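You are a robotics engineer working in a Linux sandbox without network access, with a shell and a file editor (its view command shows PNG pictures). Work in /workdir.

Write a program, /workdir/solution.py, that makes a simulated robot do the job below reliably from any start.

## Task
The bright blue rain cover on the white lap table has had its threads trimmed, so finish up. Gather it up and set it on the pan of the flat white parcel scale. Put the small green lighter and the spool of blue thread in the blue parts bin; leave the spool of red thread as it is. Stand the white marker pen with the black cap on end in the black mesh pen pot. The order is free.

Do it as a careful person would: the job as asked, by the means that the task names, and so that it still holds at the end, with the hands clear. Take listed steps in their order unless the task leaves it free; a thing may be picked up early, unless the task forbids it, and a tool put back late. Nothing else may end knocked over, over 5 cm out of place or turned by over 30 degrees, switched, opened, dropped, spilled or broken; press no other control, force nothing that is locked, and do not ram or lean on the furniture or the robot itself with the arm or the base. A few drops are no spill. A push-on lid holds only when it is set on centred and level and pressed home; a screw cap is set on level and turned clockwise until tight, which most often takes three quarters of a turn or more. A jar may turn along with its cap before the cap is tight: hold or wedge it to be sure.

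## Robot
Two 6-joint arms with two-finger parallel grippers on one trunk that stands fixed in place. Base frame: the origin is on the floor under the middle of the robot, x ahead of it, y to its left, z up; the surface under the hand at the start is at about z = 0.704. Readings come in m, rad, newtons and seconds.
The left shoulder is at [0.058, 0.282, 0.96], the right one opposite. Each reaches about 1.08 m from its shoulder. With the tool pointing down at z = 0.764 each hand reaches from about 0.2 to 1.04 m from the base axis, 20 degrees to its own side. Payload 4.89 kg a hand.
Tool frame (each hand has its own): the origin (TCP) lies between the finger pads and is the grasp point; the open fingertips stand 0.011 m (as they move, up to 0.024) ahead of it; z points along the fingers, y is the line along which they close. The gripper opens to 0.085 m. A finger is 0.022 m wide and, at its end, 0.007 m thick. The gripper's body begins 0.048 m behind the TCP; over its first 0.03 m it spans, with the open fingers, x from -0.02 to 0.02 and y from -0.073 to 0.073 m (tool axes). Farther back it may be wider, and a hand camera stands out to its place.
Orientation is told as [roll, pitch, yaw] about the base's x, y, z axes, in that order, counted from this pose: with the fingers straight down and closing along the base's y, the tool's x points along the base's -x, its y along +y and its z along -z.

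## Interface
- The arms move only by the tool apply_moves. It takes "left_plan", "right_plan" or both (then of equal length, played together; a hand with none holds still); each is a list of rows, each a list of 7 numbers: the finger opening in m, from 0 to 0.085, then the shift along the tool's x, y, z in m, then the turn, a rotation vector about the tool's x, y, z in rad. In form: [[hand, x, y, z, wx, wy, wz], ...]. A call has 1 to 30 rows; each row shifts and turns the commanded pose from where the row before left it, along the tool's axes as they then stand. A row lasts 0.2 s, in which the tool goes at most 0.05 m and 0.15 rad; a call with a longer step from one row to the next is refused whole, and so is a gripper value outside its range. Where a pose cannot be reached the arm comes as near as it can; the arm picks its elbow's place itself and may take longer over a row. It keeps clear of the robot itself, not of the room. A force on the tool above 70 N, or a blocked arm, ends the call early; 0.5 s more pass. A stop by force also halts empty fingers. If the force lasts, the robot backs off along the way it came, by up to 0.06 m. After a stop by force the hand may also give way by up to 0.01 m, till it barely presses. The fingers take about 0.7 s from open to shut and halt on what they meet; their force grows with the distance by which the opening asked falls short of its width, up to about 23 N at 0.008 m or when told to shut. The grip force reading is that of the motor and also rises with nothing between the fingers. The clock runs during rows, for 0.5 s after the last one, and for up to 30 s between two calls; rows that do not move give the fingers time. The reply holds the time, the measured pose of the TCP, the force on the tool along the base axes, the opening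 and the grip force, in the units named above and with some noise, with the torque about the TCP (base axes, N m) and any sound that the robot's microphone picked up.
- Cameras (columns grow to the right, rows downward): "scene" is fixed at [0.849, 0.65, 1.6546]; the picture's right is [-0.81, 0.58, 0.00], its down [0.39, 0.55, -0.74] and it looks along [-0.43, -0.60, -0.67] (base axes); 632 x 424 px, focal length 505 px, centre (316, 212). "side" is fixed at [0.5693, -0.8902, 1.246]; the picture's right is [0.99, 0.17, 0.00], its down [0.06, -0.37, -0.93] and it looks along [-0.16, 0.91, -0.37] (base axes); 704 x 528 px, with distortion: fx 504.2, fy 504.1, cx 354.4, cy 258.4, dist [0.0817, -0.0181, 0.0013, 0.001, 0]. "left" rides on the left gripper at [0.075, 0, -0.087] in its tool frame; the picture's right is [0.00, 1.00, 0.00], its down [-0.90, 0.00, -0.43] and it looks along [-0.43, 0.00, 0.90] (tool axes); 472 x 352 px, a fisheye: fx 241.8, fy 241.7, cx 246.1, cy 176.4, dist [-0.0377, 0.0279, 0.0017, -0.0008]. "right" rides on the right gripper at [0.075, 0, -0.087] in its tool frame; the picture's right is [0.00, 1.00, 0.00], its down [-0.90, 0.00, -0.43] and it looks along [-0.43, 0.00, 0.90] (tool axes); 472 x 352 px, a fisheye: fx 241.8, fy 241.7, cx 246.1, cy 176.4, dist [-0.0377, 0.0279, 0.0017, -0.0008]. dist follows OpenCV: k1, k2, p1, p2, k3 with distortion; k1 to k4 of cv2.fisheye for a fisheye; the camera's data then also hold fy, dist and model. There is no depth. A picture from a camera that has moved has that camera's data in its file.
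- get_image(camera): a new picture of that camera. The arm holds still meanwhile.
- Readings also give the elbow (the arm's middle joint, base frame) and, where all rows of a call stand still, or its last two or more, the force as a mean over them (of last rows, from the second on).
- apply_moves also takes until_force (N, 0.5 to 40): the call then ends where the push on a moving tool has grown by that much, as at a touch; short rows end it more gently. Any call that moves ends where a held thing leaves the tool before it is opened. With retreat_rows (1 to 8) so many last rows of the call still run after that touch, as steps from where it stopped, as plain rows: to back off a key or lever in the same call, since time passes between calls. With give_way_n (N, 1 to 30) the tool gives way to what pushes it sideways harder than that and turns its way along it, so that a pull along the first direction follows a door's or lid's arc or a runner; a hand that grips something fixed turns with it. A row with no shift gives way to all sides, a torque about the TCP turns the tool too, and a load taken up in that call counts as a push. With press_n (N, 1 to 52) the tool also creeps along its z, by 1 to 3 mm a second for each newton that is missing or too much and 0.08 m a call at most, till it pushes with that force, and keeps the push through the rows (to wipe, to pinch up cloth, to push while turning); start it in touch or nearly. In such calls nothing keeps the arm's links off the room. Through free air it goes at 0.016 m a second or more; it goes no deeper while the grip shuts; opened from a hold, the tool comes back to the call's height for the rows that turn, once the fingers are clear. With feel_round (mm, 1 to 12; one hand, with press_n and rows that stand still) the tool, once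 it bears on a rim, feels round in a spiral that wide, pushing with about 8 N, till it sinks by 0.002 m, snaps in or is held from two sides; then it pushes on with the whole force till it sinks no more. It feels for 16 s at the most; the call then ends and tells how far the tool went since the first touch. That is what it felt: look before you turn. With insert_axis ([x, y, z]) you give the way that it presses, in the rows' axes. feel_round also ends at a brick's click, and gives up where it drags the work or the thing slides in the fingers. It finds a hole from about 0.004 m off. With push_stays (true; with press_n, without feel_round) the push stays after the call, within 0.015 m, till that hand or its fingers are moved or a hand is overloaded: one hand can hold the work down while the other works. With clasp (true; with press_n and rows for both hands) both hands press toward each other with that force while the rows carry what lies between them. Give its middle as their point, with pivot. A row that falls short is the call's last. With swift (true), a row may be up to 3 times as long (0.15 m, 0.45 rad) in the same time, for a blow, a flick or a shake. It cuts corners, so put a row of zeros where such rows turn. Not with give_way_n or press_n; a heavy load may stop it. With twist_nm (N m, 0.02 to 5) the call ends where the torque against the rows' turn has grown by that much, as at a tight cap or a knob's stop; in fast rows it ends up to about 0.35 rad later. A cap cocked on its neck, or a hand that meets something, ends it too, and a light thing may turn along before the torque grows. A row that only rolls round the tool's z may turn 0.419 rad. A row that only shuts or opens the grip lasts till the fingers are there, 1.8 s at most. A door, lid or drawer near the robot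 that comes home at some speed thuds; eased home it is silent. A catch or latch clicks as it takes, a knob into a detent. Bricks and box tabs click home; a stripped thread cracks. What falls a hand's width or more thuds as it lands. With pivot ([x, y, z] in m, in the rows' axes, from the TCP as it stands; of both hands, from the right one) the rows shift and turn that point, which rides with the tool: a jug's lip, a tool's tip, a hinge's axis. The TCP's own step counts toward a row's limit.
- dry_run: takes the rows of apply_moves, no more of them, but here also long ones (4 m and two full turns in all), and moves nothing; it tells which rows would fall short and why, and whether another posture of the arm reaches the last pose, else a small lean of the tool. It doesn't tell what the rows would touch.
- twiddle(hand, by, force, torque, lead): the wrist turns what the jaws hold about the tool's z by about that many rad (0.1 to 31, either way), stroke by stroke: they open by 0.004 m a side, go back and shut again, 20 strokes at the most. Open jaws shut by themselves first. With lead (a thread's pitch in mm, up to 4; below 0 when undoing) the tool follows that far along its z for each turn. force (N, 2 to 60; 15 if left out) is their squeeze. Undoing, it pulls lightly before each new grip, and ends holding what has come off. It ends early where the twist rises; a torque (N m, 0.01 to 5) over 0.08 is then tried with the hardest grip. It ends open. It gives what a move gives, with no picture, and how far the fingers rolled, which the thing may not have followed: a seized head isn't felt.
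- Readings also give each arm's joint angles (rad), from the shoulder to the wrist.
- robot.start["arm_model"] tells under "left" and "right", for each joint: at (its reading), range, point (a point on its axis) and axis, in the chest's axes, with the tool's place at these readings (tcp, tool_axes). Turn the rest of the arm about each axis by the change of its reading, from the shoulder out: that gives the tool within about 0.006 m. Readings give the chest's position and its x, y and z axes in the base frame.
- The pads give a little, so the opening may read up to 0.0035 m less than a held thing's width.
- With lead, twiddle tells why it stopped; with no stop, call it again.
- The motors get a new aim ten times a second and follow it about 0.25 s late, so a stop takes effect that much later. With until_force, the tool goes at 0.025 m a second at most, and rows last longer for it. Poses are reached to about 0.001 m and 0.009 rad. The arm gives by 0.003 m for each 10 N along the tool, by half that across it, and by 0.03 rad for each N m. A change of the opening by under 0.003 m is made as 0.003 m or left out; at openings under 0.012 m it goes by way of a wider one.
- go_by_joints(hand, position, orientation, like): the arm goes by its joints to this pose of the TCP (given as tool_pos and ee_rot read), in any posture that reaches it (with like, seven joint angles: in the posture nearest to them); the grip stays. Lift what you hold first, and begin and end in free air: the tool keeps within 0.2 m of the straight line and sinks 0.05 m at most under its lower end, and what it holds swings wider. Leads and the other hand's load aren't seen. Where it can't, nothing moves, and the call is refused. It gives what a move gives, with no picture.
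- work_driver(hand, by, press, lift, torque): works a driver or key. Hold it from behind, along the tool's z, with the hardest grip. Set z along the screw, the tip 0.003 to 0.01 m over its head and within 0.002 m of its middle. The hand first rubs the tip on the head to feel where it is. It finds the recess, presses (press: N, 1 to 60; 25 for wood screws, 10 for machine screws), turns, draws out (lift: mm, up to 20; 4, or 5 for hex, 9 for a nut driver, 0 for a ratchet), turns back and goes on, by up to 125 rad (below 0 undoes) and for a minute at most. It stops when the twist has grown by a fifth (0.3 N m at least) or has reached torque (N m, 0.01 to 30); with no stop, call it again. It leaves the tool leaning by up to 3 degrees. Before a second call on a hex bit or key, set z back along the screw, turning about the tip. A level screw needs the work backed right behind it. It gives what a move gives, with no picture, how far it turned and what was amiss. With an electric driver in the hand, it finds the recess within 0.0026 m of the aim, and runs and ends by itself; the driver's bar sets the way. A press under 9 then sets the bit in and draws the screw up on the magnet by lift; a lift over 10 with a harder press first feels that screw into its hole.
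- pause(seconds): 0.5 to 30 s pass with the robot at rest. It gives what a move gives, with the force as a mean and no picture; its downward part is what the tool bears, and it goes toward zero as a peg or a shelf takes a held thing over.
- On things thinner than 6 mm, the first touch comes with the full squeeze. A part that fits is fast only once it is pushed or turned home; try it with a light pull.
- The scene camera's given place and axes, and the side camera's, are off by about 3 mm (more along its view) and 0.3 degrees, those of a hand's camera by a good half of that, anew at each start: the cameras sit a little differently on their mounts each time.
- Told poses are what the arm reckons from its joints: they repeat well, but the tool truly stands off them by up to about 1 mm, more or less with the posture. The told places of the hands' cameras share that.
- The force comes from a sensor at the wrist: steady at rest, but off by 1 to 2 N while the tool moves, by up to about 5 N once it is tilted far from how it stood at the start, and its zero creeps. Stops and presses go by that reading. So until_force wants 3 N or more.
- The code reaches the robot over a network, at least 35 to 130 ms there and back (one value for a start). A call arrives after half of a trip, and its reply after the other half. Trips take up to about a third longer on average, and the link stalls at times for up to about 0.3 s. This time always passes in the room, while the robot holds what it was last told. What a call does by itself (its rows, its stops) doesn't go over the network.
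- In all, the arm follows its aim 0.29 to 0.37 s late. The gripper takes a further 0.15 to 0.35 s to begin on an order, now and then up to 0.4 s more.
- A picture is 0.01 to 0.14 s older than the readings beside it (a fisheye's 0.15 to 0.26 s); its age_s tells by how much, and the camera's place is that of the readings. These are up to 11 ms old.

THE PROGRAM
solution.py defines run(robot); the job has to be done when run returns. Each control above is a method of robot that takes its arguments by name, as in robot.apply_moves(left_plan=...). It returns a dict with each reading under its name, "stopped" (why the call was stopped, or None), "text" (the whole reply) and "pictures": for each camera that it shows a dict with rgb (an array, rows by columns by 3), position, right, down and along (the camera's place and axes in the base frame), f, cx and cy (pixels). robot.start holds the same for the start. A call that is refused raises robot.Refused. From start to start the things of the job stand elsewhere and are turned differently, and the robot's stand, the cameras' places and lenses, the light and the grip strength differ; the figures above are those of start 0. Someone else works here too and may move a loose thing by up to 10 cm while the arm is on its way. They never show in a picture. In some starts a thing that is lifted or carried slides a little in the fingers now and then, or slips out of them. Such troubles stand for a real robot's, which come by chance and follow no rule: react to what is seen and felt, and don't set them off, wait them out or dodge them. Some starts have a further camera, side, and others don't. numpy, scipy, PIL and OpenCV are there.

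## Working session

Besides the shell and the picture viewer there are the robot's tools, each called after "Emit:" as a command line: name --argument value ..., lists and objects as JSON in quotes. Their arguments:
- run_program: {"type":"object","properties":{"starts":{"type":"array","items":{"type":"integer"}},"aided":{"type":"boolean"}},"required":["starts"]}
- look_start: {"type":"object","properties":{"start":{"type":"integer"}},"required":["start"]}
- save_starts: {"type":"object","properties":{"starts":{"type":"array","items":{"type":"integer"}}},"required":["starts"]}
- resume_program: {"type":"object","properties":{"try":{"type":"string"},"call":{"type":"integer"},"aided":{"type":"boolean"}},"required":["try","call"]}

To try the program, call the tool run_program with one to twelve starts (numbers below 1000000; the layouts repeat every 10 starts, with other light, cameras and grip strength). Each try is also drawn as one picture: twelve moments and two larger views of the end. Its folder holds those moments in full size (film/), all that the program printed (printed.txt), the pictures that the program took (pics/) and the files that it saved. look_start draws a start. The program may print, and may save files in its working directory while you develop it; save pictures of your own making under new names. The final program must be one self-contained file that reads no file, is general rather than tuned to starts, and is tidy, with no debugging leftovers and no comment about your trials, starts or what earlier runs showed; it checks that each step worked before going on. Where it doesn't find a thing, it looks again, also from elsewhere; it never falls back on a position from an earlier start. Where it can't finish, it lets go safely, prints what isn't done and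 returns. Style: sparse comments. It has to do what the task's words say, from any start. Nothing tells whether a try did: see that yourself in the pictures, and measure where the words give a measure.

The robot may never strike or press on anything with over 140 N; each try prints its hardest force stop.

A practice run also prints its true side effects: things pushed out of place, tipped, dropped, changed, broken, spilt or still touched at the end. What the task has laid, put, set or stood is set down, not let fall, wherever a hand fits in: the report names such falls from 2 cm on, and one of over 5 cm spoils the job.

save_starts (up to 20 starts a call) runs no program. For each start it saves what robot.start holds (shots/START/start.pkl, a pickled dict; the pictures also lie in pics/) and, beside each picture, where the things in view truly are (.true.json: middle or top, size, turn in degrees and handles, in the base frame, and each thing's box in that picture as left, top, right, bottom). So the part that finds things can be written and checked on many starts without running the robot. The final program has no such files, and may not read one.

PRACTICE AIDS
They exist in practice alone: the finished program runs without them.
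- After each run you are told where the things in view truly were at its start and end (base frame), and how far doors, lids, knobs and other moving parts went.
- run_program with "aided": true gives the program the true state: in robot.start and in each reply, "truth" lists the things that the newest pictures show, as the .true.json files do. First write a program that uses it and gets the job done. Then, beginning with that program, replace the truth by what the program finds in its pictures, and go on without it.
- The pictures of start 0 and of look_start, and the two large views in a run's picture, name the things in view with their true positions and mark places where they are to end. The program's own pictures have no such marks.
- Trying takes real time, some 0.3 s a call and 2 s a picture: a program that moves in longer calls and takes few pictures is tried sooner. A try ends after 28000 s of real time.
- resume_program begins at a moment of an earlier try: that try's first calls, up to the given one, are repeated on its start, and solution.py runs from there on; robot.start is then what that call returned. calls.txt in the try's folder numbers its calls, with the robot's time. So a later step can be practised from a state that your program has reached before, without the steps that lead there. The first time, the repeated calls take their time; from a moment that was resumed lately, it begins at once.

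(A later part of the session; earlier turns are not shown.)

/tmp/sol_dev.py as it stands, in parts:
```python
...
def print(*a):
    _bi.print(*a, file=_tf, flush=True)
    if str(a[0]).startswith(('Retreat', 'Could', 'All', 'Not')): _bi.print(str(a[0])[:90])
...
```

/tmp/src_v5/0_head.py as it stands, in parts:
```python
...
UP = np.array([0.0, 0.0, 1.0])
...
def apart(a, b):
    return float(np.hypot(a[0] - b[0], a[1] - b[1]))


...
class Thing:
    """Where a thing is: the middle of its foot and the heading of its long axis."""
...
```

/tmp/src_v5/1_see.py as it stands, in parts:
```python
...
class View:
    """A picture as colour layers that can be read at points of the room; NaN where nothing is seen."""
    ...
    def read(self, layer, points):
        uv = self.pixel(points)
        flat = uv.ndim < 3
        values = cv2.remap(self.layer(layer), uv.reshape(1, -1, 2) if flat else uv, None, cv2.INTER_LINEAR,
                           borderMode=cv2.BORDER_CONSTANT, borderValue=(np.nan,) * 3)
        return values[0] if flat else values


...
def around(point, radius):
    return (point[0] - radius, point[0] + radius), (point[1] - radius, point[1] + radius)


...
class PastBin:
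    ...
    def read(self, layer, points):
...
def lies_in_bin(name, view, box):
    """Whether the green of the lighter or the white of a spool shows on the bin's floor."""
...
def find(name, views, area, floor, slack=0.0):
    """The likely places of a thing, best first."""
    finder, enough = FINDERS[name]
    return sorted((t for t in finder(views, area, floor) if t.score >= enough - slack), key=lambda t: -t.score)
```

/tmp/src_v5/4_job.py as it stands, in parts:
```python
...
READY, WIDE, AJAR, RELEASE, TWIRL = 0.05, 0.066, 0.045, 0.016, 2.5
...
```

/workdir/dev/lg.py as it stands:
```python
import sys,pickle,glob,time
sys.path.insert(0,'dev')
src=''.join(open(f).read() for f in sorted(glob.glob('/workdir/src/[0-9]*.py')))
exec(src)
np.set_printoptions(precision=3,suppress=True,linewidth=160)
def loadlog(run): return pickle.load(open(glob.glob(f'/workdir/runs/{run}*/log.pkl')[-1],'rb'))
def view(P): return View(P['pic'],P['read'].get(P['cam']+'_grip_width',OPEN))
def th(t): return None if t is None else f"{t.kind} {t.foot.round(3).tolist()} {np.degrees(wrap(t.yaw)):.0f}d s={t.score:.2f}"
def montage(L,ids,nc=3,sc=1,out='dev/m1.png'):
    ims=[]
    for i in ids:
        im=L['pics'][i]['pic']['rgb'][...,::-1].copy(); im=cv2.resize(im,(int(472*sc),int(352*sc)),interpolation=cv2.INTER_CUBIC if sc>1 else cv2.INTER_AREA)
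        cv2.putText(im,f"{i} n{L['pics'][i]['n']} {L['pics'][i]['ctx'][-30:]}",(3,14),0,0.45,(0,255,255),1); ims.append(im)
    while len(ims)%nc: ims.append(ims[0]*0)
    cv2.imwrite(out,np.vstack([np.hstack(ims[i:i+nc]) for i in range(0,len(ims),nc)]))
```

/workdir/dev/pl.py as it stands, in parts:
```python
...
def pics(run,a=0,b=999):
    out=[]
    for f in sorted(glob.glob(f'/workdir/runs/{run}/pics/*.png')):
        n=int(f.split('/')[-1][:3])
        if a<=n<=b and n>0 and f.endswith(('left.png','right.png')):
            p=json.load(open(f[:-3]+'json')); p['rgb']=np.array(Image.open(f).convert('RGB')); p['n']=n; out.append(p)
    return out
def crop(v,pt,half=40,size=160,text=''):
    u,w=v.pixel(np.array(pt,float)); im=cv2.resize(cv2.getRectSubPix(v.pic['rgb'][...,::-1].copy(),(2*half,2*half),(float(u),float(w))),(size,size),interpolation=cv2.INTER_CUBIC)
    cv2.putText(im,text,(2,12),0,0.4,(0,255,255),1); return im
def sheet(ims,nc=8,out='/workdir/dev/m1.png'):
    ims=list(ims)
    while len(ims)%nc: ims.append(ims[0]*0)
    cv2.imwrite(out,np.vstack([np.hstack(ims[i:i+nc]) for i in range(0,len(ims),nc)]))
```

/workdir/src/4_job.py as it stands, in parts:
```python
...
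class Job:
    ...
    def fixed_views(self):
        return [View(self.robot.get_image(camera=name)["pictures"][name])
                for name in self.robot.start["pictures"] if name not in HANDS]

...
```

Emit:
run_program --starts '[180,181,182,183,184,185,186,187,188,189]'

```text
start 180: the program ran to its end; ended at 458 s after 251 calls; force stops 0; side effects: none; picture: runs/022_start180/film.png
truly, at the start (base frame, m): marker pen middle [0.442, -0.176, 0.709], turned -145.0 degrees; pen pot middle [0.363, -0.311, 0.749], turned 115.0 degrees; thread spool middle [0.29, 0.085, 0.721], turned 9.0 degrees; parts bin middle [0.324, 0.344, 0.762], turned 161.0 degrees; thread lighter middle [0.416, 0.15, 0.706], turned 51.0 degrees; bright blue rain cover middle [0.894, 0.033, 0.96], its own corners (two of the hem, then the upper outer ends) [[0.809, 0.119, 0.967], [0.803, -0.018, 0.959], [0.954, -0.12, 0.971], [0.999, 0.147, 0.959]], the middle of its top edge [0.983, 0.017, 0.953], 90% lying open; parcel scale pan top [0.388, -0.03, 0.718], turned -90.0 degrees; bottle cap middle [0.558, -0.458, 0.891], turned 110.0 degrees; water bottle middle [0.558, -0.458, 0.799], turned 110.0 degrees; lap table middle [0.852, -0.051, 0.931], turned -90.0 degrees
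truly, at the end (base frame, m): marker pen middle [0.366, -0.319, 0.771], turned -131.0 degrees; pen pot middle [0.363, -0.311, 0.749], turned 115.0 degrees; thread spool middle [0.334, 0.388, 0.725], turned 125.0 degrees; parts bin middle [0.324, 0.344, 0.763], turned 161.0 degrees; thread lighter middle [0.29, 0.306, 0.71], turned 23.0 degrees; bright blue rain cover middle [0.377, -0.034, 0.742], its own corners (two of the hem, then the upper outer ends) [[0.306, -0.046, 0.719], [0.34, -0.047, 0.718], [0.371, -0.061, 0.718], [0.414, -0.023, 0.718]], the middle of its top edge [0.431, -0.043, 0.762], 29% lying open; parcel scale pan top [0.388, -0.03, 0.718], turned -90.0 degrees; bottle cap middle [0.558, -0.458, 0.891], turned 110.0 degrees
truly, parts that move: parcel scale tare button slides from 0 (shut) to 2 (open) mm: -0 at the start, -0 to -0 on the way, -0 at the end; left folding leg turns from 0 (shut) to 96 (open) degrees: -0 at the start, -0 to -0 on the way, -0 at the end; right folding leg turns from 0 (shut) to 96 (open) degrees: -0 at the start, -0 to -0 on the way, -0 at the end
Retreating: the fingers missed the marker
Retreating: the left hand was stopped: stopped in row 6 (left hand): the held thing left the tool; the commanded pose is now the measured one
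All done.

start 181: the program ran to its end; ended at 401 s after 235 calls; force stops 0; side effects: none; picture: runs/022_start181/film.png
truly, at the start (base frame, m): marker pen middle [0.38, -0.305, 0.709], turned -108.0 degrees; pen pot middle [0.272, -0.41, 0.749], turned -47.0 degrees; thread spool middle [0.49, 0.333, 0.721], turned 127.0 degrees; parts bin middle [0.326, 0.391, 0.762], turned 6.0 degrees; thread lighter middle [0.303, 0.175, 0.706], turned 90.0 degrees; bright blue rain cover middle [0.894, 0.033, 0.96], its own corners (two of the hem, then the upper outer ends) [[0.809, 0.12, 0.967], [0.803, -0.018, 0.959], [0.954, -0.12, 0.971], [0.999, 0.147, 0.959]], the middle of its top edge [0.983, 0.017, 0.953], 90% lying open; parcel scale pan top [0.388, -0.03, 0.718], turned -90.0 degrees; bottle cap middle [0.558, -0.458, 0.891], turned 110.0 degrees; lap table middle [0.852, -0.051, 0.931], turned -90.0 degrees
truly, at the end (base frame, m): marker pen middle [0.269, -0.407, 0.771], turned 130.0 degrees; pen pot middle [0.272, -0.41, 0.749], turned -47.0 degrees; thread spool middle [0.311, 0.333, 0.725], turned -101.0 degrees; parts bin middle [0.326, 0.391, 0.763], turned 6.0 degrees; thread lighter middle [0.322, 0.426, 0.71], turned 62.0 degrees; bright blue rain cover middle [0.405, -0.038, 0.737], its own corners (two of the hem, then the upper outer ends) [[0.421, -0.106, 0.727], [0.401, -0.072, 0.718], [0.437, -0.034, 0.718], [0.359, -0.039, 0.718]], the middle of its top edge [0.391, 0.029, 0.727], 36% lying open; parcel scale pan top [0.388, -0.03, 0.718], turned -90.0 degrees; bottle cap middle [0.558, -0.458, 0.891], turned 110.0 degrees
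truly, parts that move: parcel scale tare button slides from 0 (shut) to 2 (open) mm: -0 at the start, -0 to -0 on the way, -0 at the end; left folding leg turns from 0 (shut) to 96 (open) degrees: -0 at the start, -0 to -0 on the way, 0 at the end; right folding leg turns from 0 (shut) to 96 (open) degrees: -0 at the start, -0 to -0 on the way, -0 at the end
Retreating: the lighter slipped out
All done.

start 182: the program ran to its end; ended at 372 s after 205 calls; force stops 0; side effects: none; picture: runs/022_start182/film.png
truly, at the start (base frame, m): marker pen middle [0.291, -0.248, 0.709], turned 121.0 degrees; pen pot middle [0.278, -0.386, 0.749], turned -44.0 degrees; thread spool middle [0.333, 0.101, 0.721], turned -167.0 degrees; parts bin middle [0.295, 0.328, 0.763], turned 53.0 degrees; thread lighter middle [0.256, 0.138, 0.706], turned -21.0 degrees; bright blue rain cover middle [0.844, -0.017, 0.96], its own corners (two of the hem, then the upper outer ends) [[0.759, 0.07, 0.967], [0.753, -0.068, 0.959], [0.904, -0.17, 0.971], [0.949, 0.097, 0.959]], the middle of its top edge [0.933, -0.033, 0.953], 90% lying open; parcel scale pan top [0.338, -0.08, 0.718], turned -90.0 degrees; bottle cap middle [0.508, -0.508, 0.891], turned 110.0 degrees; parcel scale tare button middle [0.234, -0.135, 0.719], slid to -0.0 (shut 0.0, open 0.002); parcel scale middle [0.32, -0.08, 0.709], turned -90.0 degrees; mains cord middle [0.541, 0.256, 0.708]; water bottle middle [0.508, -0.508, 0.799], turned 110.0 degrees; thread spool middle [0.35, -0.52, 0.721], turned -90.0 degrees; USB connector middle [0.548, 0.372, 0.703], turned 91.0 degrees; USB charger middle [0.536, 0.496, 0.748], turned -95.0 degrees; white extension plug middle [0.54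, 0.538, 0.73], turned -95.0 degrees
truly, at the end (base frame, m): marker pen middle [0.28, -0.384, 0.771], turned -117.0 degrees; pen pot middle [0.278, -0.386, 0.749], turned -44.0 degrees; thread spool middle [0.315, 0.3, 0.725], turned -157.0 degrees; parts bin middle [0.295, 0.328, 0.763], turned 53.0 degrees; thread lighter middle [0.244, 0.346, 0.71], turned 9.0 degrees; bright blue rain cover middle [0.349, -0.079, 0.737], its own corners (two of the hem, then the upper outer ends) [[0.325, -0.153, 0.722], [0.426, -0.081, 0.735], [0.389, -0.057, 0.719], [0.348, 0.002, 0.73]], the middle of its top edge [0.322, -0.04, 0.748], 34% lying open; parcel scale pan top [0.338, -0.08, 0.718], turned -90.0 degrees; bottle cap middle [0.508, -0.508, 0.891], turned 110.0 degrees
truly, parts that move: parcel scale tare button slides from 0 (shut) to 2 (open) mm: -0 at the start, -0 to -0 on the way, -0 at the end; left folding leg turns from 0 (shut) to 96 (open) degrees: -0 at the start, -0 to -0 on the way, -0 at the end; right folding leg turns from 0 (shut) to 96 (open) degrees: -0 at the start, -0 to -0 on the way, 0 at the end
All done.

start 183: the program ran to its end; ended at 430 s after 229 calls; force stops 0; side effects: none; picture: runs/022_start183/film.png
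truly, at the start (base frame, m): marker pen middle [0.446, -0.174, 0.71], turned -8.0 degrees; pen pot middle [0.313, -0.485, 0.749], turned 1.0 degrees; thread spool middle [0.45, 0.206, 0.721], turned -176.0 degrees; parts bin middle [0.335, 0.388, 0.762], turned -61.0 degrees; thread lighter middle [0.299, 0.186, 0.706], turned 160.0 degrees; bright blue rain cover middle [0.894, 0.033, 0.96], its own corners (two of the hem, then the upper outer ends) [[0.809, 0.119, 0.967], [0.803, -0.018, 0.959], [0.954, -0.12, 0.971], [0.999, 0.147, 0.959]], the middle of its top edge [0.983, 0.017, 0.953], 90% lying open; parcel scale pan top [0.388, -0.03, 0.718], turned -90.0 degrees; bottle cap middle [0.558, -0.458, 0.891], turned 110.0 degrees; mains cord middle [0.591, 0.306, 0.708]; mains plug middle [0.65, 0.085, 0.725], turned -90.0 degrees; USB connector middle [0.598, 0.422, 0.703], turned 90.0 degrees; lap table middle [0.852, -0.051, 0.931], turned -90.0 degrees; USB charger middle [0.586, 0.545, 0.748], turned -95.0 degrees; left folding leg middle [0.85, 0.182, 0.774], turned to -0.0 degrees (shut 0.0, open 96.0)
truly, at the end (base frame, m): marker pen middle [0.319, -0.499, 0.77], turned -72.0 degrees; pen pot middle [0.313, -0.485, 0.749], turned 1.0 degrees; parts bin middle [0.335, 0.388, 0.763], turned -61.0 degrees; thread lighter middle [0.296, 0.384, 0.71], turned 166.0 degrees; bright blue rain cover middle [0.395, -0.046, 0.745], its own corners (two of the hem, then the upper outer ends) [[0.407, -0.098, 0.733], [0.406, -0.068, 0.718], [0.428, -0.043, 0.733], [0.399, -0.025, 0.718]], the middle of its top edge [0.385, 0.013, 0.747], 24% lying open; parcel scale pan top [0.388, -0.03, 0.718], turned -90.0 degrees; bottle cap middle [0.558, -0.458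, 0.891], turned 110.0 degrees
truly, parts that move: left folding leg turns from 0 (shut) to 96 (open) degrees: -0 at the start, -0 to -0 on the way, -0 at the end; parcel scale tare button slides from 0 (shut) to 2 (open) mm: -0 at the start, -0 to -0 on the way, -0 at the end; right folding leg turns from 0 (shut) to 96 (open) degrees: -0 at the start, -0 to -0 on the way, -0 at the end
All done.

start 184: the program ran to its end; ended at 325 s after 205 calls; force stops 0; side effects: none; picture: runs/022_start184/film.png
truly, at the start (base frame, m): marker pen middle [0.359, -0.058, 0.709], turned -100.0 degrees; pen pot middle [0.359, -0.216, 0.749], turned 153.0 degrees; thread spool middle [0.675, 0.373, 0.721], turned -43.0 degrees; parts bin middle [0.873, 0.337, 0.762], turned -38.0 degrees; thread lighter middle [0.685, 0.254, 0.706], turned -152.0 degrees; bright blue rain cover middle [0.938, -0.255, 0.96], its own corners (two of the hem, then the upper outer ends) [[0.939, -0.134, 0.967], [0.838, -0.227, 0.959], [0.872, -0.406, 0.971], [1.093, -0.249, 0.959]], the middle of its top edge [0.99, -0.33, 0.953], 90% lying open; parcel scale pan top [0.536, 0.058, 0.718], turned -135.0 degrees; bottle cap middle [0.354, -0.365, 0.891], turned 65.0 degrees; lap table middle [0.849, -0.285, 0.931], turned -135.0 degrees; water bottle middle [0.354, -0.365, 0.799], turned 65.0 degrees
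truly, at the end (base frame, m): marker pen middle [0.363, -0.211, 0.771], turned -82.0 degrees; pen pot middle [0.359, -0.216, 0.749], turned 153.0 degrees; thread spool middle [0.907, 0.354, 0.718], turned -162.0 degrees; parts bin middle [0.873, 0.337, 0.763], turned -38.0 degrees; thread lighter middle [0.823, 0.315, 0.71], turned 8.0 degrees; bright blue rain cover middle [0.54, 0.056, 0.741], its own corners (two of the hem, then the upper outer ends) [[0.496, -0.018, 0.728], [0.6, 0.044, 0.73], [0.608, 0.082, 0.718], [0.549, 0.091, 0.722]], the middle of its top edge [0.497, 0.103, 0.741], 30% lying open; parcel scale pan top [0.536, 0.058, 0.718], turned -135.0 degrees; scouring sponge middle [0.792, -0.507, 0.963]
truly, parts that move: parcel scale tare button slides from 0 (shut) to 2 (open) mm: -0 at the start, -0 to -0 on the way, -0 at the end; right folding leg turns from 0 (shut) to 96 (open) degrees: -0 at the start, -0 to -0 on the way, -0 at the end; left folding leg turns from 0 (shut) to 96 (open) degrees: -0 at the start, -0 to -0 on the way, -0 at the end
Retreating: the spool slipped out
All done.

start 185: the program ran to its end; ended at 339 s after 196 calls; force stops 0; side effects: none; picture: runs/022_start185/film.png
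truly, at the start (base frame, m): marker pen middle [0.32, -0.011, 0.709], turned 54.0 degrees; pen pot middle [0.355, -0.132, 0.749], turned 169.0 degrees; thread spool middle [0.615, 0.325, 0.721], turned -142.0 degrees; parts bin middle [0.818, 0.402, 0.762], turned 158.0 degrees; thread lighter middle [0.556, 0.273, 0.706], turned 72.0 degrees; bright blue rain cover middle [0.938, -0.255, 0.96], its own corners (two of the hem, then the upper outer ends) [[0.939, -0.134, 0.967], [0.838, -0.227, 0.959], [0.872, -0.406, 0.971], [1.093, -0.249, 0.959]], the middle of its top edge [0.99, -0.33, 0.953], 90% lying open; parcel scale pan top [0.536, 0.058, 0.718], turned -135.0 degrees; bottle cap middle [0.354, -0.365, 0.891], turned 65.0 degrees; lap table middle [0.849, -0.285, 0.931], turned -135.0 degrees; water bottle middle [0.354, -0.365, 0.799], turned 65.0 degrees
truly, at the end (base frame, m): marker pen middle [0.36, -0.149, 0.771], turned -80.0 degrees; pen pot middle [0.355, -0.132, 0.749], turned 169.0 degrees; thread spool middle [0.782, 0.37, 0.725], turned -150.0 degrees; parts bin middle [0.818, 0.402, 0.763], turned 158.0 degrees; thread lighter middle [0.822, 0.45, 0.71], turned -67.0 degrees; bright blue rain cover middle [0.544, 0.057, 0.742], its own corners (two of the hem, then the upper outer ends) [[0.534, -0.028, 0.721], [0.615, 0.068, 0.731], [0.594, 0.131, 0.723], [0.544, 0.067, 0.718]], the middle of its top edge [0.494, 0.103, 0.736], 35% lying open; parcel scale pan top [0.536, 0.058, 0.718], turned -135.0 degrees; scouring sponge middle [0.792, -0.507, 0.963]
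truly, parts that move: parcel scale tare button slides from 0 (shut) to 2 (open) mm: -0 at the start, -0 to -0 on the way, -0 at the end; right folding leg turns from 0 (shut) to 96 (open) degrees: -0 at the start, -0 to -0 on the way, -0 at the end; left folding leg turns from 0 (shut) to 96 (open) degrees: -0 at the start, -0 to -0 on the way, 0 at the end
All done.

start 186: the program ran to its end; ended at 369 s after 200 calls; force stops 0; side effects: none; picture: runs/022_start186/film.png
truly, at the start (base frame, m): marker pen middle [0.332, -0.239, 0.709], turned -14.0 degrees; pen pot middle [0.284, -0.337, 0.749], turned 84.0 degrees; thread spool middle [0.368, 0.072, 0.721], turned 168.0 degrees; parts bin middle [0.333, 0.387, 0.762], turned 65.0 degrees; thread lighter middle [0.367, 0.209, 0.706], turned 133.0 degrees; bright blue rain cover middle [0.844, -0.017, 0.96], its own corners (two of the hem, then the upper outer ends) [[0.759, 0.07, 0.967], [0.753, -0.068, 0.959], [0.904, -0.17, 0.971], [0.949, 0.097, 0.959]], the middle of its top edge [0.933, -0.033, 0.953], 90% lying open; parcel scale pan top [0.338, -0.08, 0.718], turned -90.0 degrees; lap table middle [0.802, -0.101, 0.931], turned -90.0 degrees; bottle cap middle [0.508, -0.508, 0.891], turned 110.0 degrees; USB charger middle [0.536, 0.496, 0.748], turned -95.0 degrees; packed parcel middle [0.642, 0.458, 0.717]; USB connector middle [0.548, 0.372, 0.703], turned 91.0 degrees; mains cord middle [0.541, 0.256, 0.708]; scouring sponge middle [0.919, -0.298, 0.963]; left folding leg middle [0.8, 0.133, 0.774], turned to -0.0 degrees (shut 0.0, open 96.0)
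truly, at the end (base frame, m): marker pen middle [0.289, -0.335, 0.771], turned -86.0 degrees; pen pot middle [0.284, -0.337, 0.749], turned 84.0 degrees; thread spool middle [0.291, 0.409, 0.725], turned 57.0 degrees; parts bin middle [0.333, 0.387, 0.763], turned 65.0 degrees; bright blue rain cover middle [0.332, -0.076, 0.738], its own corners (two of the hem, then the upper outer ends) [[0.282, -0.143, 0.723], [0.391, -0.11, 0.721], [0.422, -0.018, 0.722], [0.344, -0.007, 0.725]], the middle of its top edge [0.322, -0.028, 0.75], 38% lying open; parcel scale pan top [0.338, -0.08, 0.718], turned -90.0 degrees; bottle cap middle [0.508, -0.508, 0.891], turned 110.0 degrees
truly, parts that move: left folding leg turns from 0 (shut) to 96 (open) degrees: -0 at the start, -0 to -0 on the way, 0 at the end; parcel scale tare button slides from 0 (shut) to 2 (open) mm: -0 at the start, -0 to -0 on the way, -0 at the end; right folding leg turns from 0 (shut) to 96 (open) degrees: -0 at the start, -0 to -0 on the way, -0 at the end
All done.

start 187: the program ran to its end; ended at 325 s after 196 calls; force stops 0; side effects: none; picture: runs/022_start187/film.png
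truly, at the start (base frame, m): marker pen middle [0.277, -0.141, 0.709], turned 76.0 degrees; pen pot middle [0.477, -0.153, 0.749], turned -103.0 degrees; thread spool middle [0.75, 0.348, 0.721], turned 37.0 degrees; parts bin middle [0.934, 0.401, 0.762], turned 169.0 degrees; thread lighter middle [0.815, 0.119, 0.706], turned 45.0 degrees; bright blue rain cover middle [1.009, -0.255, 0.96], its own corners (two of the hem, then the upper outer ends) [[1.01, -0.134, 0.967], [0.909, -0.227, 0.959], [0.943, -0.406, 0.971], [1.164, -0.249, 0.959]], the middle of its top edge [1.061, -0.33, 0.953], 90% lying open; parcel scale pan top [0.607, 0.058, 0.718], turned -135.0 degrees; bottle cap middle [0.424, -0.365, 0.891], turned 65.0 degrees
truly, at the end (base frame, m): marker pen middle [0.477, -0.151, 0.771], turned -41.0 degrees; pen pot middle [0.477, -0.153, 0.749], turned -103.0 degrees; thread spool middle [0.932, 0.359, 0.725], turned 143.0 degrees; parts bin middle [0.934, 0.401, 0.763], turned 169.0 degrees; thread lighter middle [0.926, 0.448, 0.71], turned -61.0 degrees; bright blue rain cover middle [0.607, 0.059, 0.741], its own corners (two of the hem, then the upper outer ends) [[0.64, -0.009, 0.735], [0.65, 0.101, 0.721], [0.604, 0.031, 0.718], [0.557, 0.039, 0.719]], the middle of its top edge [0.575, 0.112, 0.727], 29% lying open; parcel scale pan top [0.607, 0.058, 0.718], turned -135.0 degrees; scouring sponge middle [0.863, -0.507, 0.963]
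truly, parts that move: parcel scale tare button slides from 0 (shut) to 2 (open) mm: -0 at the start, -0 to -0 on the way, -0 at the end; left folding leg turns from 0 (shut) to 96 (open) degrees: -0 at the start, -0 to -0 on the way, 0 at the end; long power strip switch turns from -11 (shut) to 11 (open) degrees: 11 at the start, 11 to 11 on the way, 11 at the end; right folding leg turns from 0 (shut) to 96 (open) degrees: -0 at the start, -0 to -0 on the way, -0 at the end
All done.

start 188: the program ran to its end; ended at 387 s after 216 calls; force stops 0; side effects: none; picture: runs/022_start188/film.png
truly, at the start (base frame, m): marker pen middle [0.377, -0.217, 0.709], turned 127.0 degrees; pen pot middle [0.27, -0.109, 0.749], turned 45.0 degrees; thread spool middle [0.689, 0.016, 0.721], turned -118.0 degrees; parts bin middle [0.856, 0.279, 0.762], turned -3.0 degrees; thread lighter middle [0.575, 0.192, 0.706], turned -14.0 degrees; bright blue rain cover middle [0.938, -0.326, 0.96], its own corners (two of the hem, then the upper outer ends) [[0.94, -0.204, 0.967], [0.838, -0.298, 0.959], [0.872, -0.476, 0.971], [1.093, -0.32, 0.959]], the middle of its top edge [0.99, -0.4, 0.953], 90% lying open; parcel scale pan top [0.536, -0.013, 0.718], turned -135.0 degrees; lap table middle [0.849, -0.356, 0.931], turned -135.0 degrees; bottle cap middle [0.354, -0.436, 0.891], turned 65.0 degrees; scouring sponge middle [0.792, -0.578, 0.963]; right folding leg middle [0.684, -0.518, 0.774], turned to -0.0 degrees (shut 0.0, open 96.0); water bottle middle [0.354, -0.436, 0.799], turned 65.0 degrees
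truly, at the end (base frame, m): marker pen middle [0.273, -0.107, 0.771], turned -37.0 degrees; pen pot middle [0.27, -0.109, 0.749], turned 45.0 degrees; thread spool middle [0.86, 0.326, 0.725], turned -154.0 degrees; parts bin middle [0.856, 0.279, 0.763], turned -3.0 degrees; thread lighter middle [0.841, 0.241, 0.71], turned -3.0 degrees; bright blue rain cover middle [0.547, -0.009, 0.742], its own corners (two of the hem, then the upper outer ends) [[0.514, -0.07, 0.727], [0.627, -0.005, 0.74], [0.582, 0.008, 0.718], [0.541, 0.06, 0.726]], the middle of its top edge [0.495, 0.021, 0.753], 29% lying open; parcel scale pan top [0.536, -0.013, 0.718], turned -135.0 degrees; scouring sponge middle [0.792, -0.577, 0.963]
truly, parts that move: right folding leg turns from 0 (shut) to 96 (open) degrees: -0 at the start, -0 to -0 on the way, -0 at the end; parcel scale tare button slides from 0 (shut) to 2 (open) mm: -0 at the start, -0 to -0 on the way, -0 at the end; left folding leg turns from 0 (shut) to 96 (open) degrees: -0 at the start, -0 to -0 on the way, -0 at the end
Retreating: the fingers missed the marker
All done.

start 189: the program ran to its end; ended at 417 s after 243 calls; force stops 0; side effects: none; picture: runs/022_start189/film.png
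truly, at the start (base frame, m): marker pen middle [0.344, -0.091, 0.709], turned -134.0 degrees; pen pot middle [0.226, -0.112, 0.749], turned 39.0 degrees; thread spool middle [0.65, 0.146, 0.721], turned 26.0 degrees; parts bin middle [0.798, 0.346, 0.762], turned -139.0 degrees; thread lighter middle [0.652, 0.282, 0.706], turned -76.0 degrees; bright blue rain cover middle [0.938, -0.255, 0.96], its own corners (two of the hem, then the upper outer ends) [[0.939, -0.134, 0.967], [0.838, -0.227, 0.959], [0.872, -0.406, 0.971], [1.093, -0.249, 0.959]], the middle of its top edge [0.99, -0.33, 0.953], 90% lying open; parcel scale pan top [0.536, 0.058, 0.718], turned -135.0 degrees; bottle cap middle [0.354, -0.365, 0.891], turned 65.0 degrees; lap table middle [0.849, -0.285, 0.931], turned -135.0 degrees; parcel scale tare button middle [0.424, 0.093, 0.719], slid to -0.0 (shut 0.0, open 0.002); parcel scale middle [0.523, 0.071, 0.709], turned -135.0 degrees; water bottle middle [0.354, -0.365, 0.799], turned 65.0 degrees
truly, at the end (base frame, m): marker pen middle [0.225, -0.103, 0.771], turned 157.0 degrees; pen pot middle [0.226, -0.112, 0.749], turned 39.0 degrees; thread spool middle [0.757, 0.406, 0.718], turned 177.0 degrees; parts bin middle [0.798, 0.346, 0.763], turned -139.0 degrees; thread lighter middle [0.752, 0.364, 0.71], turned 3.0 degrees; bright blue rain cover middle [0.544, 0.055, 0.74], its own corners (two of the hem, then the upper outer ends) [[0.516, -0.008, 0.722], [0.62, 0.051, 0.739], [0.567, 0.08, 0.723], [0.509, 0.101, 0.72]], the middle of its top edge [0.504, 0.089, 0.751], 27% lying open; parcel scale pan top [0.536, 0.058, 0.718], turned -135.0 degrees; scouring sponge middle [0.792, -0.507, 0.963]
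truly, parts that move: parcel scale tare button slides from 0 (shut) to 2 (open) mm: -0 at the start, -0 to -0 on the way, -0 at the end; left folding leg turns from 0 (shut) to 96 (open) degrees: -0 at the start, -0 to -0 on the way, -0 at the end; right folding leg turns from 0 (shut) to 96 (open) degrees: -0 at the start, -0 to -0 on the way, 0 at the end
Retreating: the lighter slipped out
Retreating: the fingers missed the spool
Retreating: the left hand was stopped: stopped in row 30 (left hand): the held thing left the tool; the commanded pose is now the measured one
All done.
```

```bash
cd /workdir; cat dev/pl.py; cat dev/sheet.py; cat > dev/t42.py <<'E'
exec(open('/workdir/dev/pl.py').read())
ims=[]
for run,box in (('022_start183',Thing('bin',np.array([0.335,0.388,0.7]),np.radians(-151))),('022_start186',Thing('bin',np.array([0.333,0.387,0.7]),np.radians(-25)))):
    got=[]
    for p in pics(run,50,999):
        v=View(p,READY)
        if apart(v.eye,box.foot)<0.2 and v.eye[2]<1.2: got.append((p,v))
    for p,v in got[-3:]:
        print(run,p['n'],lies_in_bin('lighter',v,box),lies_in_bin('spool',v,box)); ims.append(crop(v,box.foot+0.03*UP,100,320,f"{run[-3:]} {p['n']}"))
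sheet(ims,3)
E
python3 dev/t42.py
```

```text
exec(open('/workdir/dev/lg.py').read())
import json
from PIL import Image
def pics(run,a=0,b=999):
    out=[]
    for f in sorted(glob.glob(f'/workdir/runs/{run}/pics/*.png')):
        n=int(f.split('/')[-1][:3])
        if a<=n<=b and n>0 and f.endswith(('left.png','right.png')):
            p=json.load(open(f[:-3]+'json')); p['rgb']=np.array(Image.open(f).convert('RGB')); p['n']=n; out.append(p)
    return out
def crop(v,pt,half=40,size=160,text=''):
    u,w=v.pixel(np.array(pt,float)); im=cv2.resize(cv2.getRectSubPix(v.pic['rgb'][...,::-1].copy(),(2*half,2*half),(float(u),float(w))),(size,size),interpolation=cv2.INTER_CUBIC)
    cv2.putText(im,text,(2,12),0,0.4,(0,255,255),1); return im
def sheet(ims,nc=8,out='/workdir/dev/m1.png'):
    ims=list(ims)
    while len(ims)%nc: ims.append(ims[0]*0)
    cv2.imwrite(out,np.vstack([np.hstack(ims[i:i+nc]) for i in range(0,len(ims),nc)]))
import sys,glob,cv2,numpy as np
run,a,b=sys.argv[1],int(sys.argv[2]),int(sys.argv[3]); nc=int(sys.argv[4]) if len(sys.argv)>4 else 4
fs=[f for f in sorted(glob.glob(f'/workdir/runs/{run}/pics/*.png')) if a<=int(f.split('/')[-1][:3])<=b and f.endswith(('left.png','right.png'))]
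sc=float(sys.argv[5]) if len(sys.argv)>5 else 0.8
ims=[]
for f in fs:
    im=cv2.resize(cv2.imread(f),None,fx=sc,fy=sc,interpolation=cv2.INTER_AREA); cv2.putText(im,f.split('/')[-1][:-4],(3,14),0,0.5,(0,255,255),2); ims.append(im)
while len(ims)%nc: ims.append(ims[0]*0)
cv2.imwrite('/workdir/dev/m1.png',np.vstack([np.hstack(ims[i:i+nc]) for i in range(0,len(ims),nc)])); print(len(fs))
022_start183 98 False True
022_start183 118 False True
022_start183 129 True True
022_start186 90 True False
022_start186 114 False True
022_start186 125 True True
```

View /workdir/dev/m1.png

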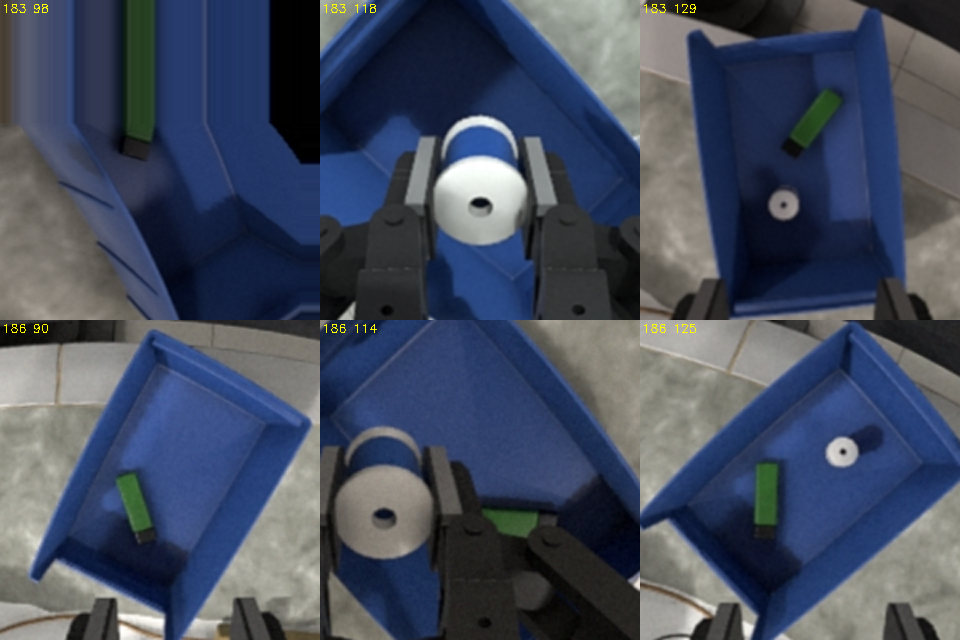

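```bash
cd /workdir; cat > dev/t43.py <<'E'
exec(open('/workdir/dev/pl.py').read())
for run,name,c in (('022_start180','marker',(0.442,-0.176)),('022_start188','marker',(0.377,-0.217)),('022_start189','spool',(0.65,0.146))):
    print(run)
    for p in pics(run,47,999):
        v=View(p,READY)
        if apart(v.eye,c)<0.3 and v.eye[2]<1.15:
            g=find(name,[v],around(c,0.19),0.7005); print('  ',p['n'],v.eye.round(2),th(g[0]) if g else None)
E
python3 dev/t43.py; for s in 180 189; do grep -v dry_run runs/022_start$s/calls.txt | awk '{print $1,$2,$4}' | tr '\n' ';' | sed 's/apply_moves/m/g;s/get_image/IMG/g' | cut -c 500-2600; echo; done
```

```text
022_start180
   66 [0.39 0.12 0.91] None
   104 [0.29 0.04 0.91] None
   134 [ 0.29 -0.3   1.02] marker [0.443, -0.174, 0.7] -145d s=0.70
   137 [ 0.31 -0.21  1.  ] marker [0.444, -0.176, 0.7] -145d s=0.78
   143 [ 0.45 -0.17  0.92] marker [0.443, -0.176, 0.7] -146d s=0.84
   155 [ 0.33 -0.24  1.02] marker [0.361, -0.17, 0.7] -146d s=0.80
   158 [ 0.34 -0.03  1.  ] marker [0.361, -0.17, 0.7] -147d s=0.73
   164 [ 0.37 -0.16  0.91] marker [0.362, -0.17, 0.7] -146d s=0.78
   179 [ 0.3  -0.25  1.04] marker [0.355, -0.244, 0.7] -143d s=0.82
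   182 [ 0.29 -0.36  1.04] marker [0.356, -0.244, 0.7] -143d s=0.78
   186 [ 0.39 -0.2   1.03] marker [0.355, -0.243, 0.7] -143d s=0.83
   190 [ 0.32 -0.37  1.02] marker [0.357, -0.244, 0.7] -142d s=0.65
   193 [ 0.39 -0.42  1.  ] marker [0.357, -0.244, 0.7] -142d s=0.74
   199 [ 0.39 -0.22  0.93] marker [0.357, -0.244, 0.7] -143d s=0.80
   209 [ 0.47 -0.37  1.02] None
   220 [ 0.3  -0.25  1.04] None
   223 [ 0.29 -0.36  1.04] None
   226 [ 0.38 -0.12  1.12] None
   247 [0.42 0.04 1.05] None
   254 [0.37 0.06 1.09] None
   258 [ 0.3  -0.06  1.09] marker [0.377, -0.362, 0.7] 105d s=0.70
   263 [ 0.33 -0.08  0.98] None
   270 [ 0.34 -0.08  1.06] None
   276 [0.33 0.02 1.05] None
   283 [ 0.3  -0.02  1.09] None
   286 [ 0.4  -0.12  1.09] None
022_start188
   124 [ 0.23 -0.13  1.03] marker [0.376, -0.221, 0.7] 127d s=0.84
   127 [ 0.32 -0.09  1.  ] marker [0.375, -0.215, 0.7] 126d s=0.86
   133 [ 0.38 -0.22  0.92] marker [0.377, -0.217, 0.7] 126d s=0.81
   145 [ 0.22 -0.11  1.03] marker [0.282, -0.246, 0.7] 142d s=0.84
   148 [ 0.32 -0.08  1.  ] marker [0.282, -0.242, 0.7] 141d s=0.84
   155 [ 0.3  -0.26  0.93] marker [0.286, -0.243, 0.7] 141d s=0.82
   165 [ 0.39 -0.09  1.02] None
   177 [ 0.38 -0.16  1.03] None
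   180 [ 0.34 -0.26  1.  ] None
   184 [0.44 0.05 1.12] None
   205 [0.48 0.04 1.05] None
   213 [0.45 0.01 1.09] None
   216 [ 0.54 -0.1   1.09] marker [0.218, -0.115, 0.7] 5d s=0.75
   245 [ 0.45 -0.05  1.09] None
022_start189
   55 [0.71 0.34 1.12] spool [0.65, 0.149, 0.7] 0d s=0.84
   59 [0.51 0.28 0.99] spool [0.649, 0.148, 0.7] 0d s=0.84
   64 [0.64 0.33 0.91] None
   78 [0.71 0.37 0.99] spool [0.65, 0.15, 0.7] 0d s=0.79
   84 [0.67 0.24 1.12] None
   89 [0.81 0.27 0.99] spool [0.651, 0.148, 0.7] 0d s=0.83
   95 [0.75 0.35 1.11] spool [0.65, 0.15, 0.7] 0d s=0.84
   98 [0.74 0.43 1.12] spool [0.652, 0.15, 0.7] 0d s=0.80
   102 [0.61 0.28 0.99] spool [0.651, 0.148, 0.7] 0d s=0.85
   106 [0.6  0.16 0.91] spool [0.65, 0.147, 0.7] 0d s=0.87
   118 [0.76 0.26 1.12] None
   121 [0.55 0.04 1.  ] spool [0.685, 0.068, 0.7] 0d s=0.76
   126 [0.63 0.07 0.91] spool [0.685, 0.069, 0.7] 0d s=0.75
   138 [0.71 0.35 0.99] None
   146 [0.74 0.34 1.11] None
   161 [0.46 0.03 0.85] None
   218 [0.45 0.02 1.12] None
   237 [0.48 0.11 1.05] spool [0.687, -0.03, 0.7] 0d s=0.59
   244 [0.45 0.06 1.09] None
   248 [ 0.54 -0.04  1.09] None
   253 [0.51 0.13 0.98] None
   260 [0.51 0.13 1.06] None
   266 [0.55 0.13 1.04] None
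   273 [0.5  0.14 1.09] None
   277 [0.46 0.01 1.09] spool [0.607, 0.027, 0.7] 0d s=0.56
8 66.9 m;49 67.0 IMG;51 70.0 m;52 70.1 IMG;53 75.3 m;56 82.0 m;57 82.1 IMG;58 83.3 m;59 88.2 m;60 89.4 m;61 91.2 m;62 92.7 m;65 95.0 m;66 97.5 m;67 98.7 m;68 98.7 IMG;69 105.5 m;70 107.1 m;71 108.6 m;72 110.4 m;73 117.3 m;74 118.2 m;76 121.9 m;77 122.0 IMG;79 123.8 m;80 123.9 IMG;82 129.7 m;83 129.8 IMG;84 136.7 m;87 143.1 m;88 143.2 IMG;89 144.3 m;90 149.3 m;91 150.4 m;92 151.9 m;93 153.5 m;96 155.7 m;97 161.1 m;98 162.3 m;99 162.4 IMG;100 169.2 m;101 170.8 m;102 172.3 m;103 174.1 m;104 180.9 m;105 183.4 m;107 187.1 m;108 187.1 IMG;109 190.9 m;111 195.0 m;112 195.1 IMG;114 197.0 m;115 197.1 IMG;116 202.7 m;119 209.6 m;120 209.7 IMG;121 210.8 m;122 215.9 m;123 217.0 m;124 218.9 m;125 220.9 m;126 222.4 m;127 228.8 m;129 232.9 m;130 233.0 IMG;132 235.5 m;133 235.6 IMG;134 241.1 m;137 247.9 m;138 248.0 IMG;139 249.2 m;140 254.2 m;141 255.4 m;142 257.1 m;143 258.6 m;145 260.6 m;146 262.4 m;147 263.9 m;148 270.3 m;150 274.4 m;151 274.4 IMG;153 278.3 m;154 278.4 IMG;156 285.4 m;157 285.5 IMG;159 294.5 m;160 295.5 m;161 295.6 IMG;163 297.6 m;164 297.7 IMG;167 302.3 m;168 303.4 m;169 303.5 IMG;170 304.7 m;171 309.7 m;172 310.9 m;173 312.6 m;174 314.2 m;176 315.9 m;177 319.2 m;178 319.3 IMG;181 326.3 m;182 328.4 m;183 334.7 m;184 336.3 m;185 337.6 m;187 341.1 m;188 341.2 IMG;190 345.1 m;191 345.2 IMG;193 348.9 m;194 349.0 IMG;195 354.0 m;198 358.6 m;199 358.6 IMG;200 360.2 m;201 363.4 m;202 364.6 m;203 367.9 m;204 370.9 m;205 371.0 IMG;207 372.4 m;208 377.1 m;209 380.5 m;210 380.6 IMG;211 380.7 IMG;212 380.8 IMG;213 381.3 IMG;214 383.3 m;215 389.4 m;216 391.0 m;217 392.7 m;219 397.8 m;220 397.9 IMG;222 402.6 m;223 402.6 IMG;224 407.9 m;227 413.3 m;228 413.4 IMG;229 415.0 m;230 418.4 m;231 419.6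 m;232 424.4 m;233 427.1 m;234 427.2 IMG;236 431.0 m;237 431.1 IMG;238 431.2 IMG;239 431.3 IMG;240 431.8 IMG;241 433.8 m;242 439.9 m;243 441.7 m;244 443.4 m;246 448.5 m;247 448.5 IMG;249 453.2 m;250 453.3 IMG;251 458.1 m;

G;48 68.0 m;49 68.1 IMG;51 70.7 m;52 70.8 IMG;55 76.5 m;56 76.6 IMG;57 77.8 m;58 82.7 m;59 83.9 m;60 85.7 m;61 87.2 m;64 89.7 m;65 93.2 m;66 94.4 m;67 94.5 IMG;68 97.5 m;69 98.8 m;71 101.6 m;72 101.7 IMG;75 108.0 m;76 108.1 IMG;77 109.9 m;78 111.5 m;80 115.6 m;81 115.7 IMG;83 119.3 m;84 119.4 IMG;86 122.2 m;87 122.3 IMG;90 127.8 m;91 128.0 IMG;92 129.1 m;93 134.1 m;94 135.2 m;95 137.2 m;96 138.9 m;97 140.5 m;99 144.6 m;100 144.8 IMG;102 148.0 m;103 148.1 IMG;106 153.5 m;107 153.6 IMG;108 154.8 m;109 159.8 m;110 160.9 m;111 162.6 m;112 164.2 m;115 166.4 m;116 170.0 m;117 171.1 m;118 171.3 IMG;119 178.2 m;120 179.7 m;121 181.5 m;123 183.4 m;124 183.5 IMG;125 187.1 m;127 194.0 m;128 195.0 m;129 195.2 IMG;131 198.8 m;132 198.9 IMG;133 204.6 m;136 211.0 m;137 211.1 IMG;138 212.3 m;139 217.2 m;140 218.4 m;141 220.1 m;142 221.7 m;144 228.4 m;145 230.5 m;146 232.1 m;147 238.1 m;149 245.2 m;150 246.1 m;151 246.2 IMG;153 248.1 m;154 248.2 IMG;155 250.3 m;156 256.5 m;159 263.6 m;160 264.6 m;161 264.7 IMG;162 265.9 m;163 270.8 m;164 272.0 m;165 273.7 m;166 275.2 m;168 280.2 m;169 280.3 IMG;172 281.9 m;173 284.9 m;174 286.0 m;175 292.4 m;176 294.0 m;177 295.3 m;178 301.5 m;180 308.4 m;181 308.6 IMG;183 310.5 m;184 310.6 IMG;186 316.2 m;187 316.3 IMG;190 321.1 m;191 321.2 IMG;192 322.8 m;193 326.0 m;194 327.2 m;195 330.3 m;196 333.3 m;197 333.4 IMG;199 334.7 m;200 339.3 m;201 342.4 m;202 342.6 IMG;203 342.7 IMG;204 342.9 IMG;205 343.5 IMG;206 345.4 m;207 351.6 m;208 353.5 m;209 355.3 m;211 360.4 m;212 360.6 IMG;214 365.4 m;215 365.5 IMG;216 370.5 m;219 375.6 m;220 375.8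 IMG;221 377.3 m;222 380.8 m;223 382.0 m;224 385.3 m;225 388.1 m;226 388.2 IMG;228 390.1 m;229 390.3 IMG;230 390.4 IMG;231 390.6 IMG;232 391.1 IMG;233 393.0 m;234 399.2 m;235 400.9 m;236 402.6 m;238 407.8 m;239 407.9 IMG;241 412.6 m;242 412.7 IMG;243 417.1 m;
```

View /workdir/runs/022_start186/film.png

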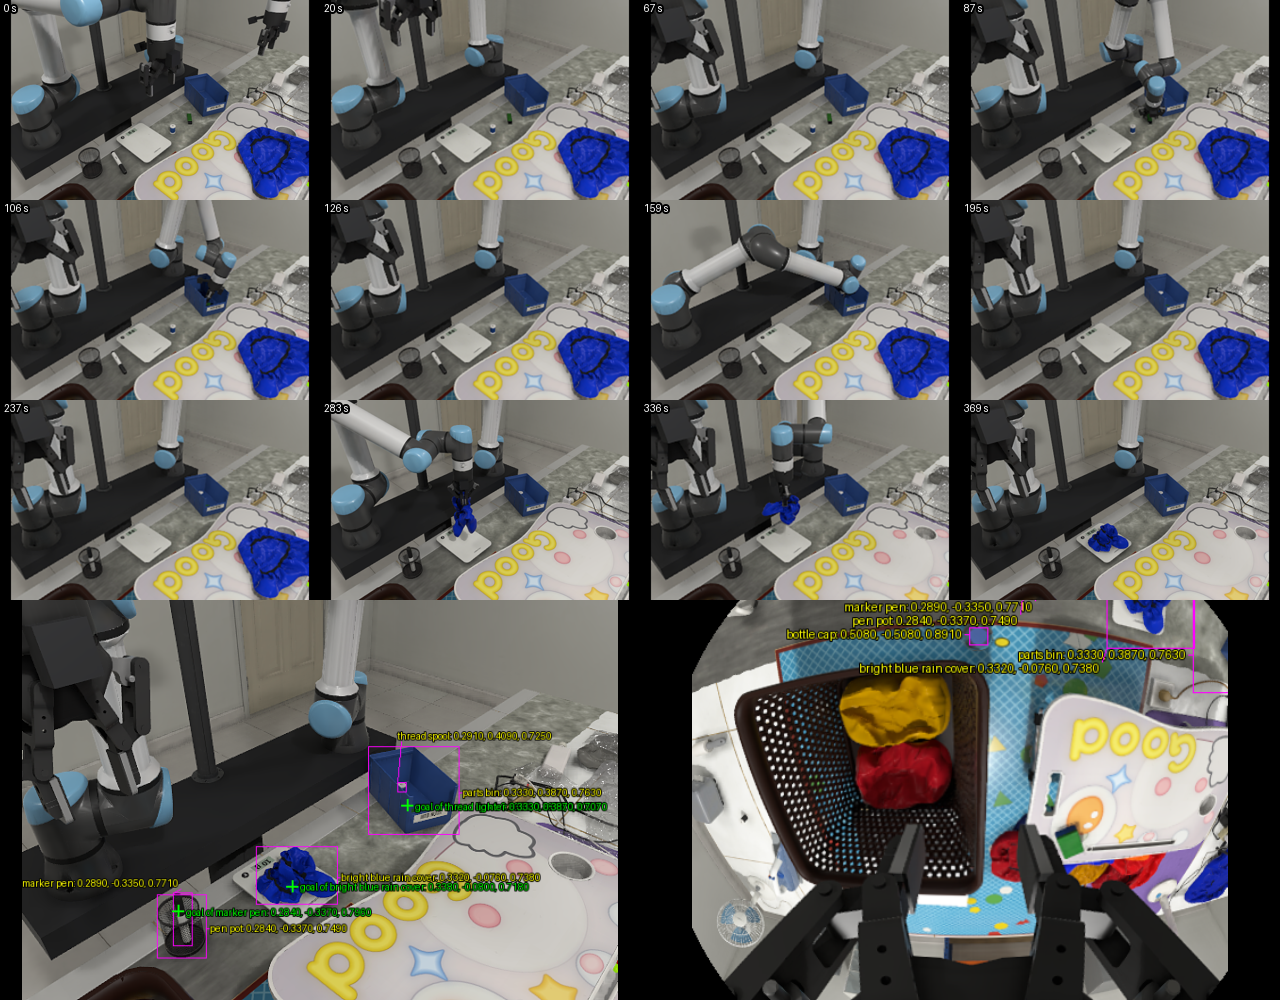

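```bash
cd /workdir; cmp solution.py /tmp/final_v5.py; df -h /workdir | tail -1; free -m | head -2
```

```text
/dev/vda        252G  6.9G   75G   9% /
               total        used        free      shared  buff/cache   available
Mem:            3984         374        3416          13         431        3610
```

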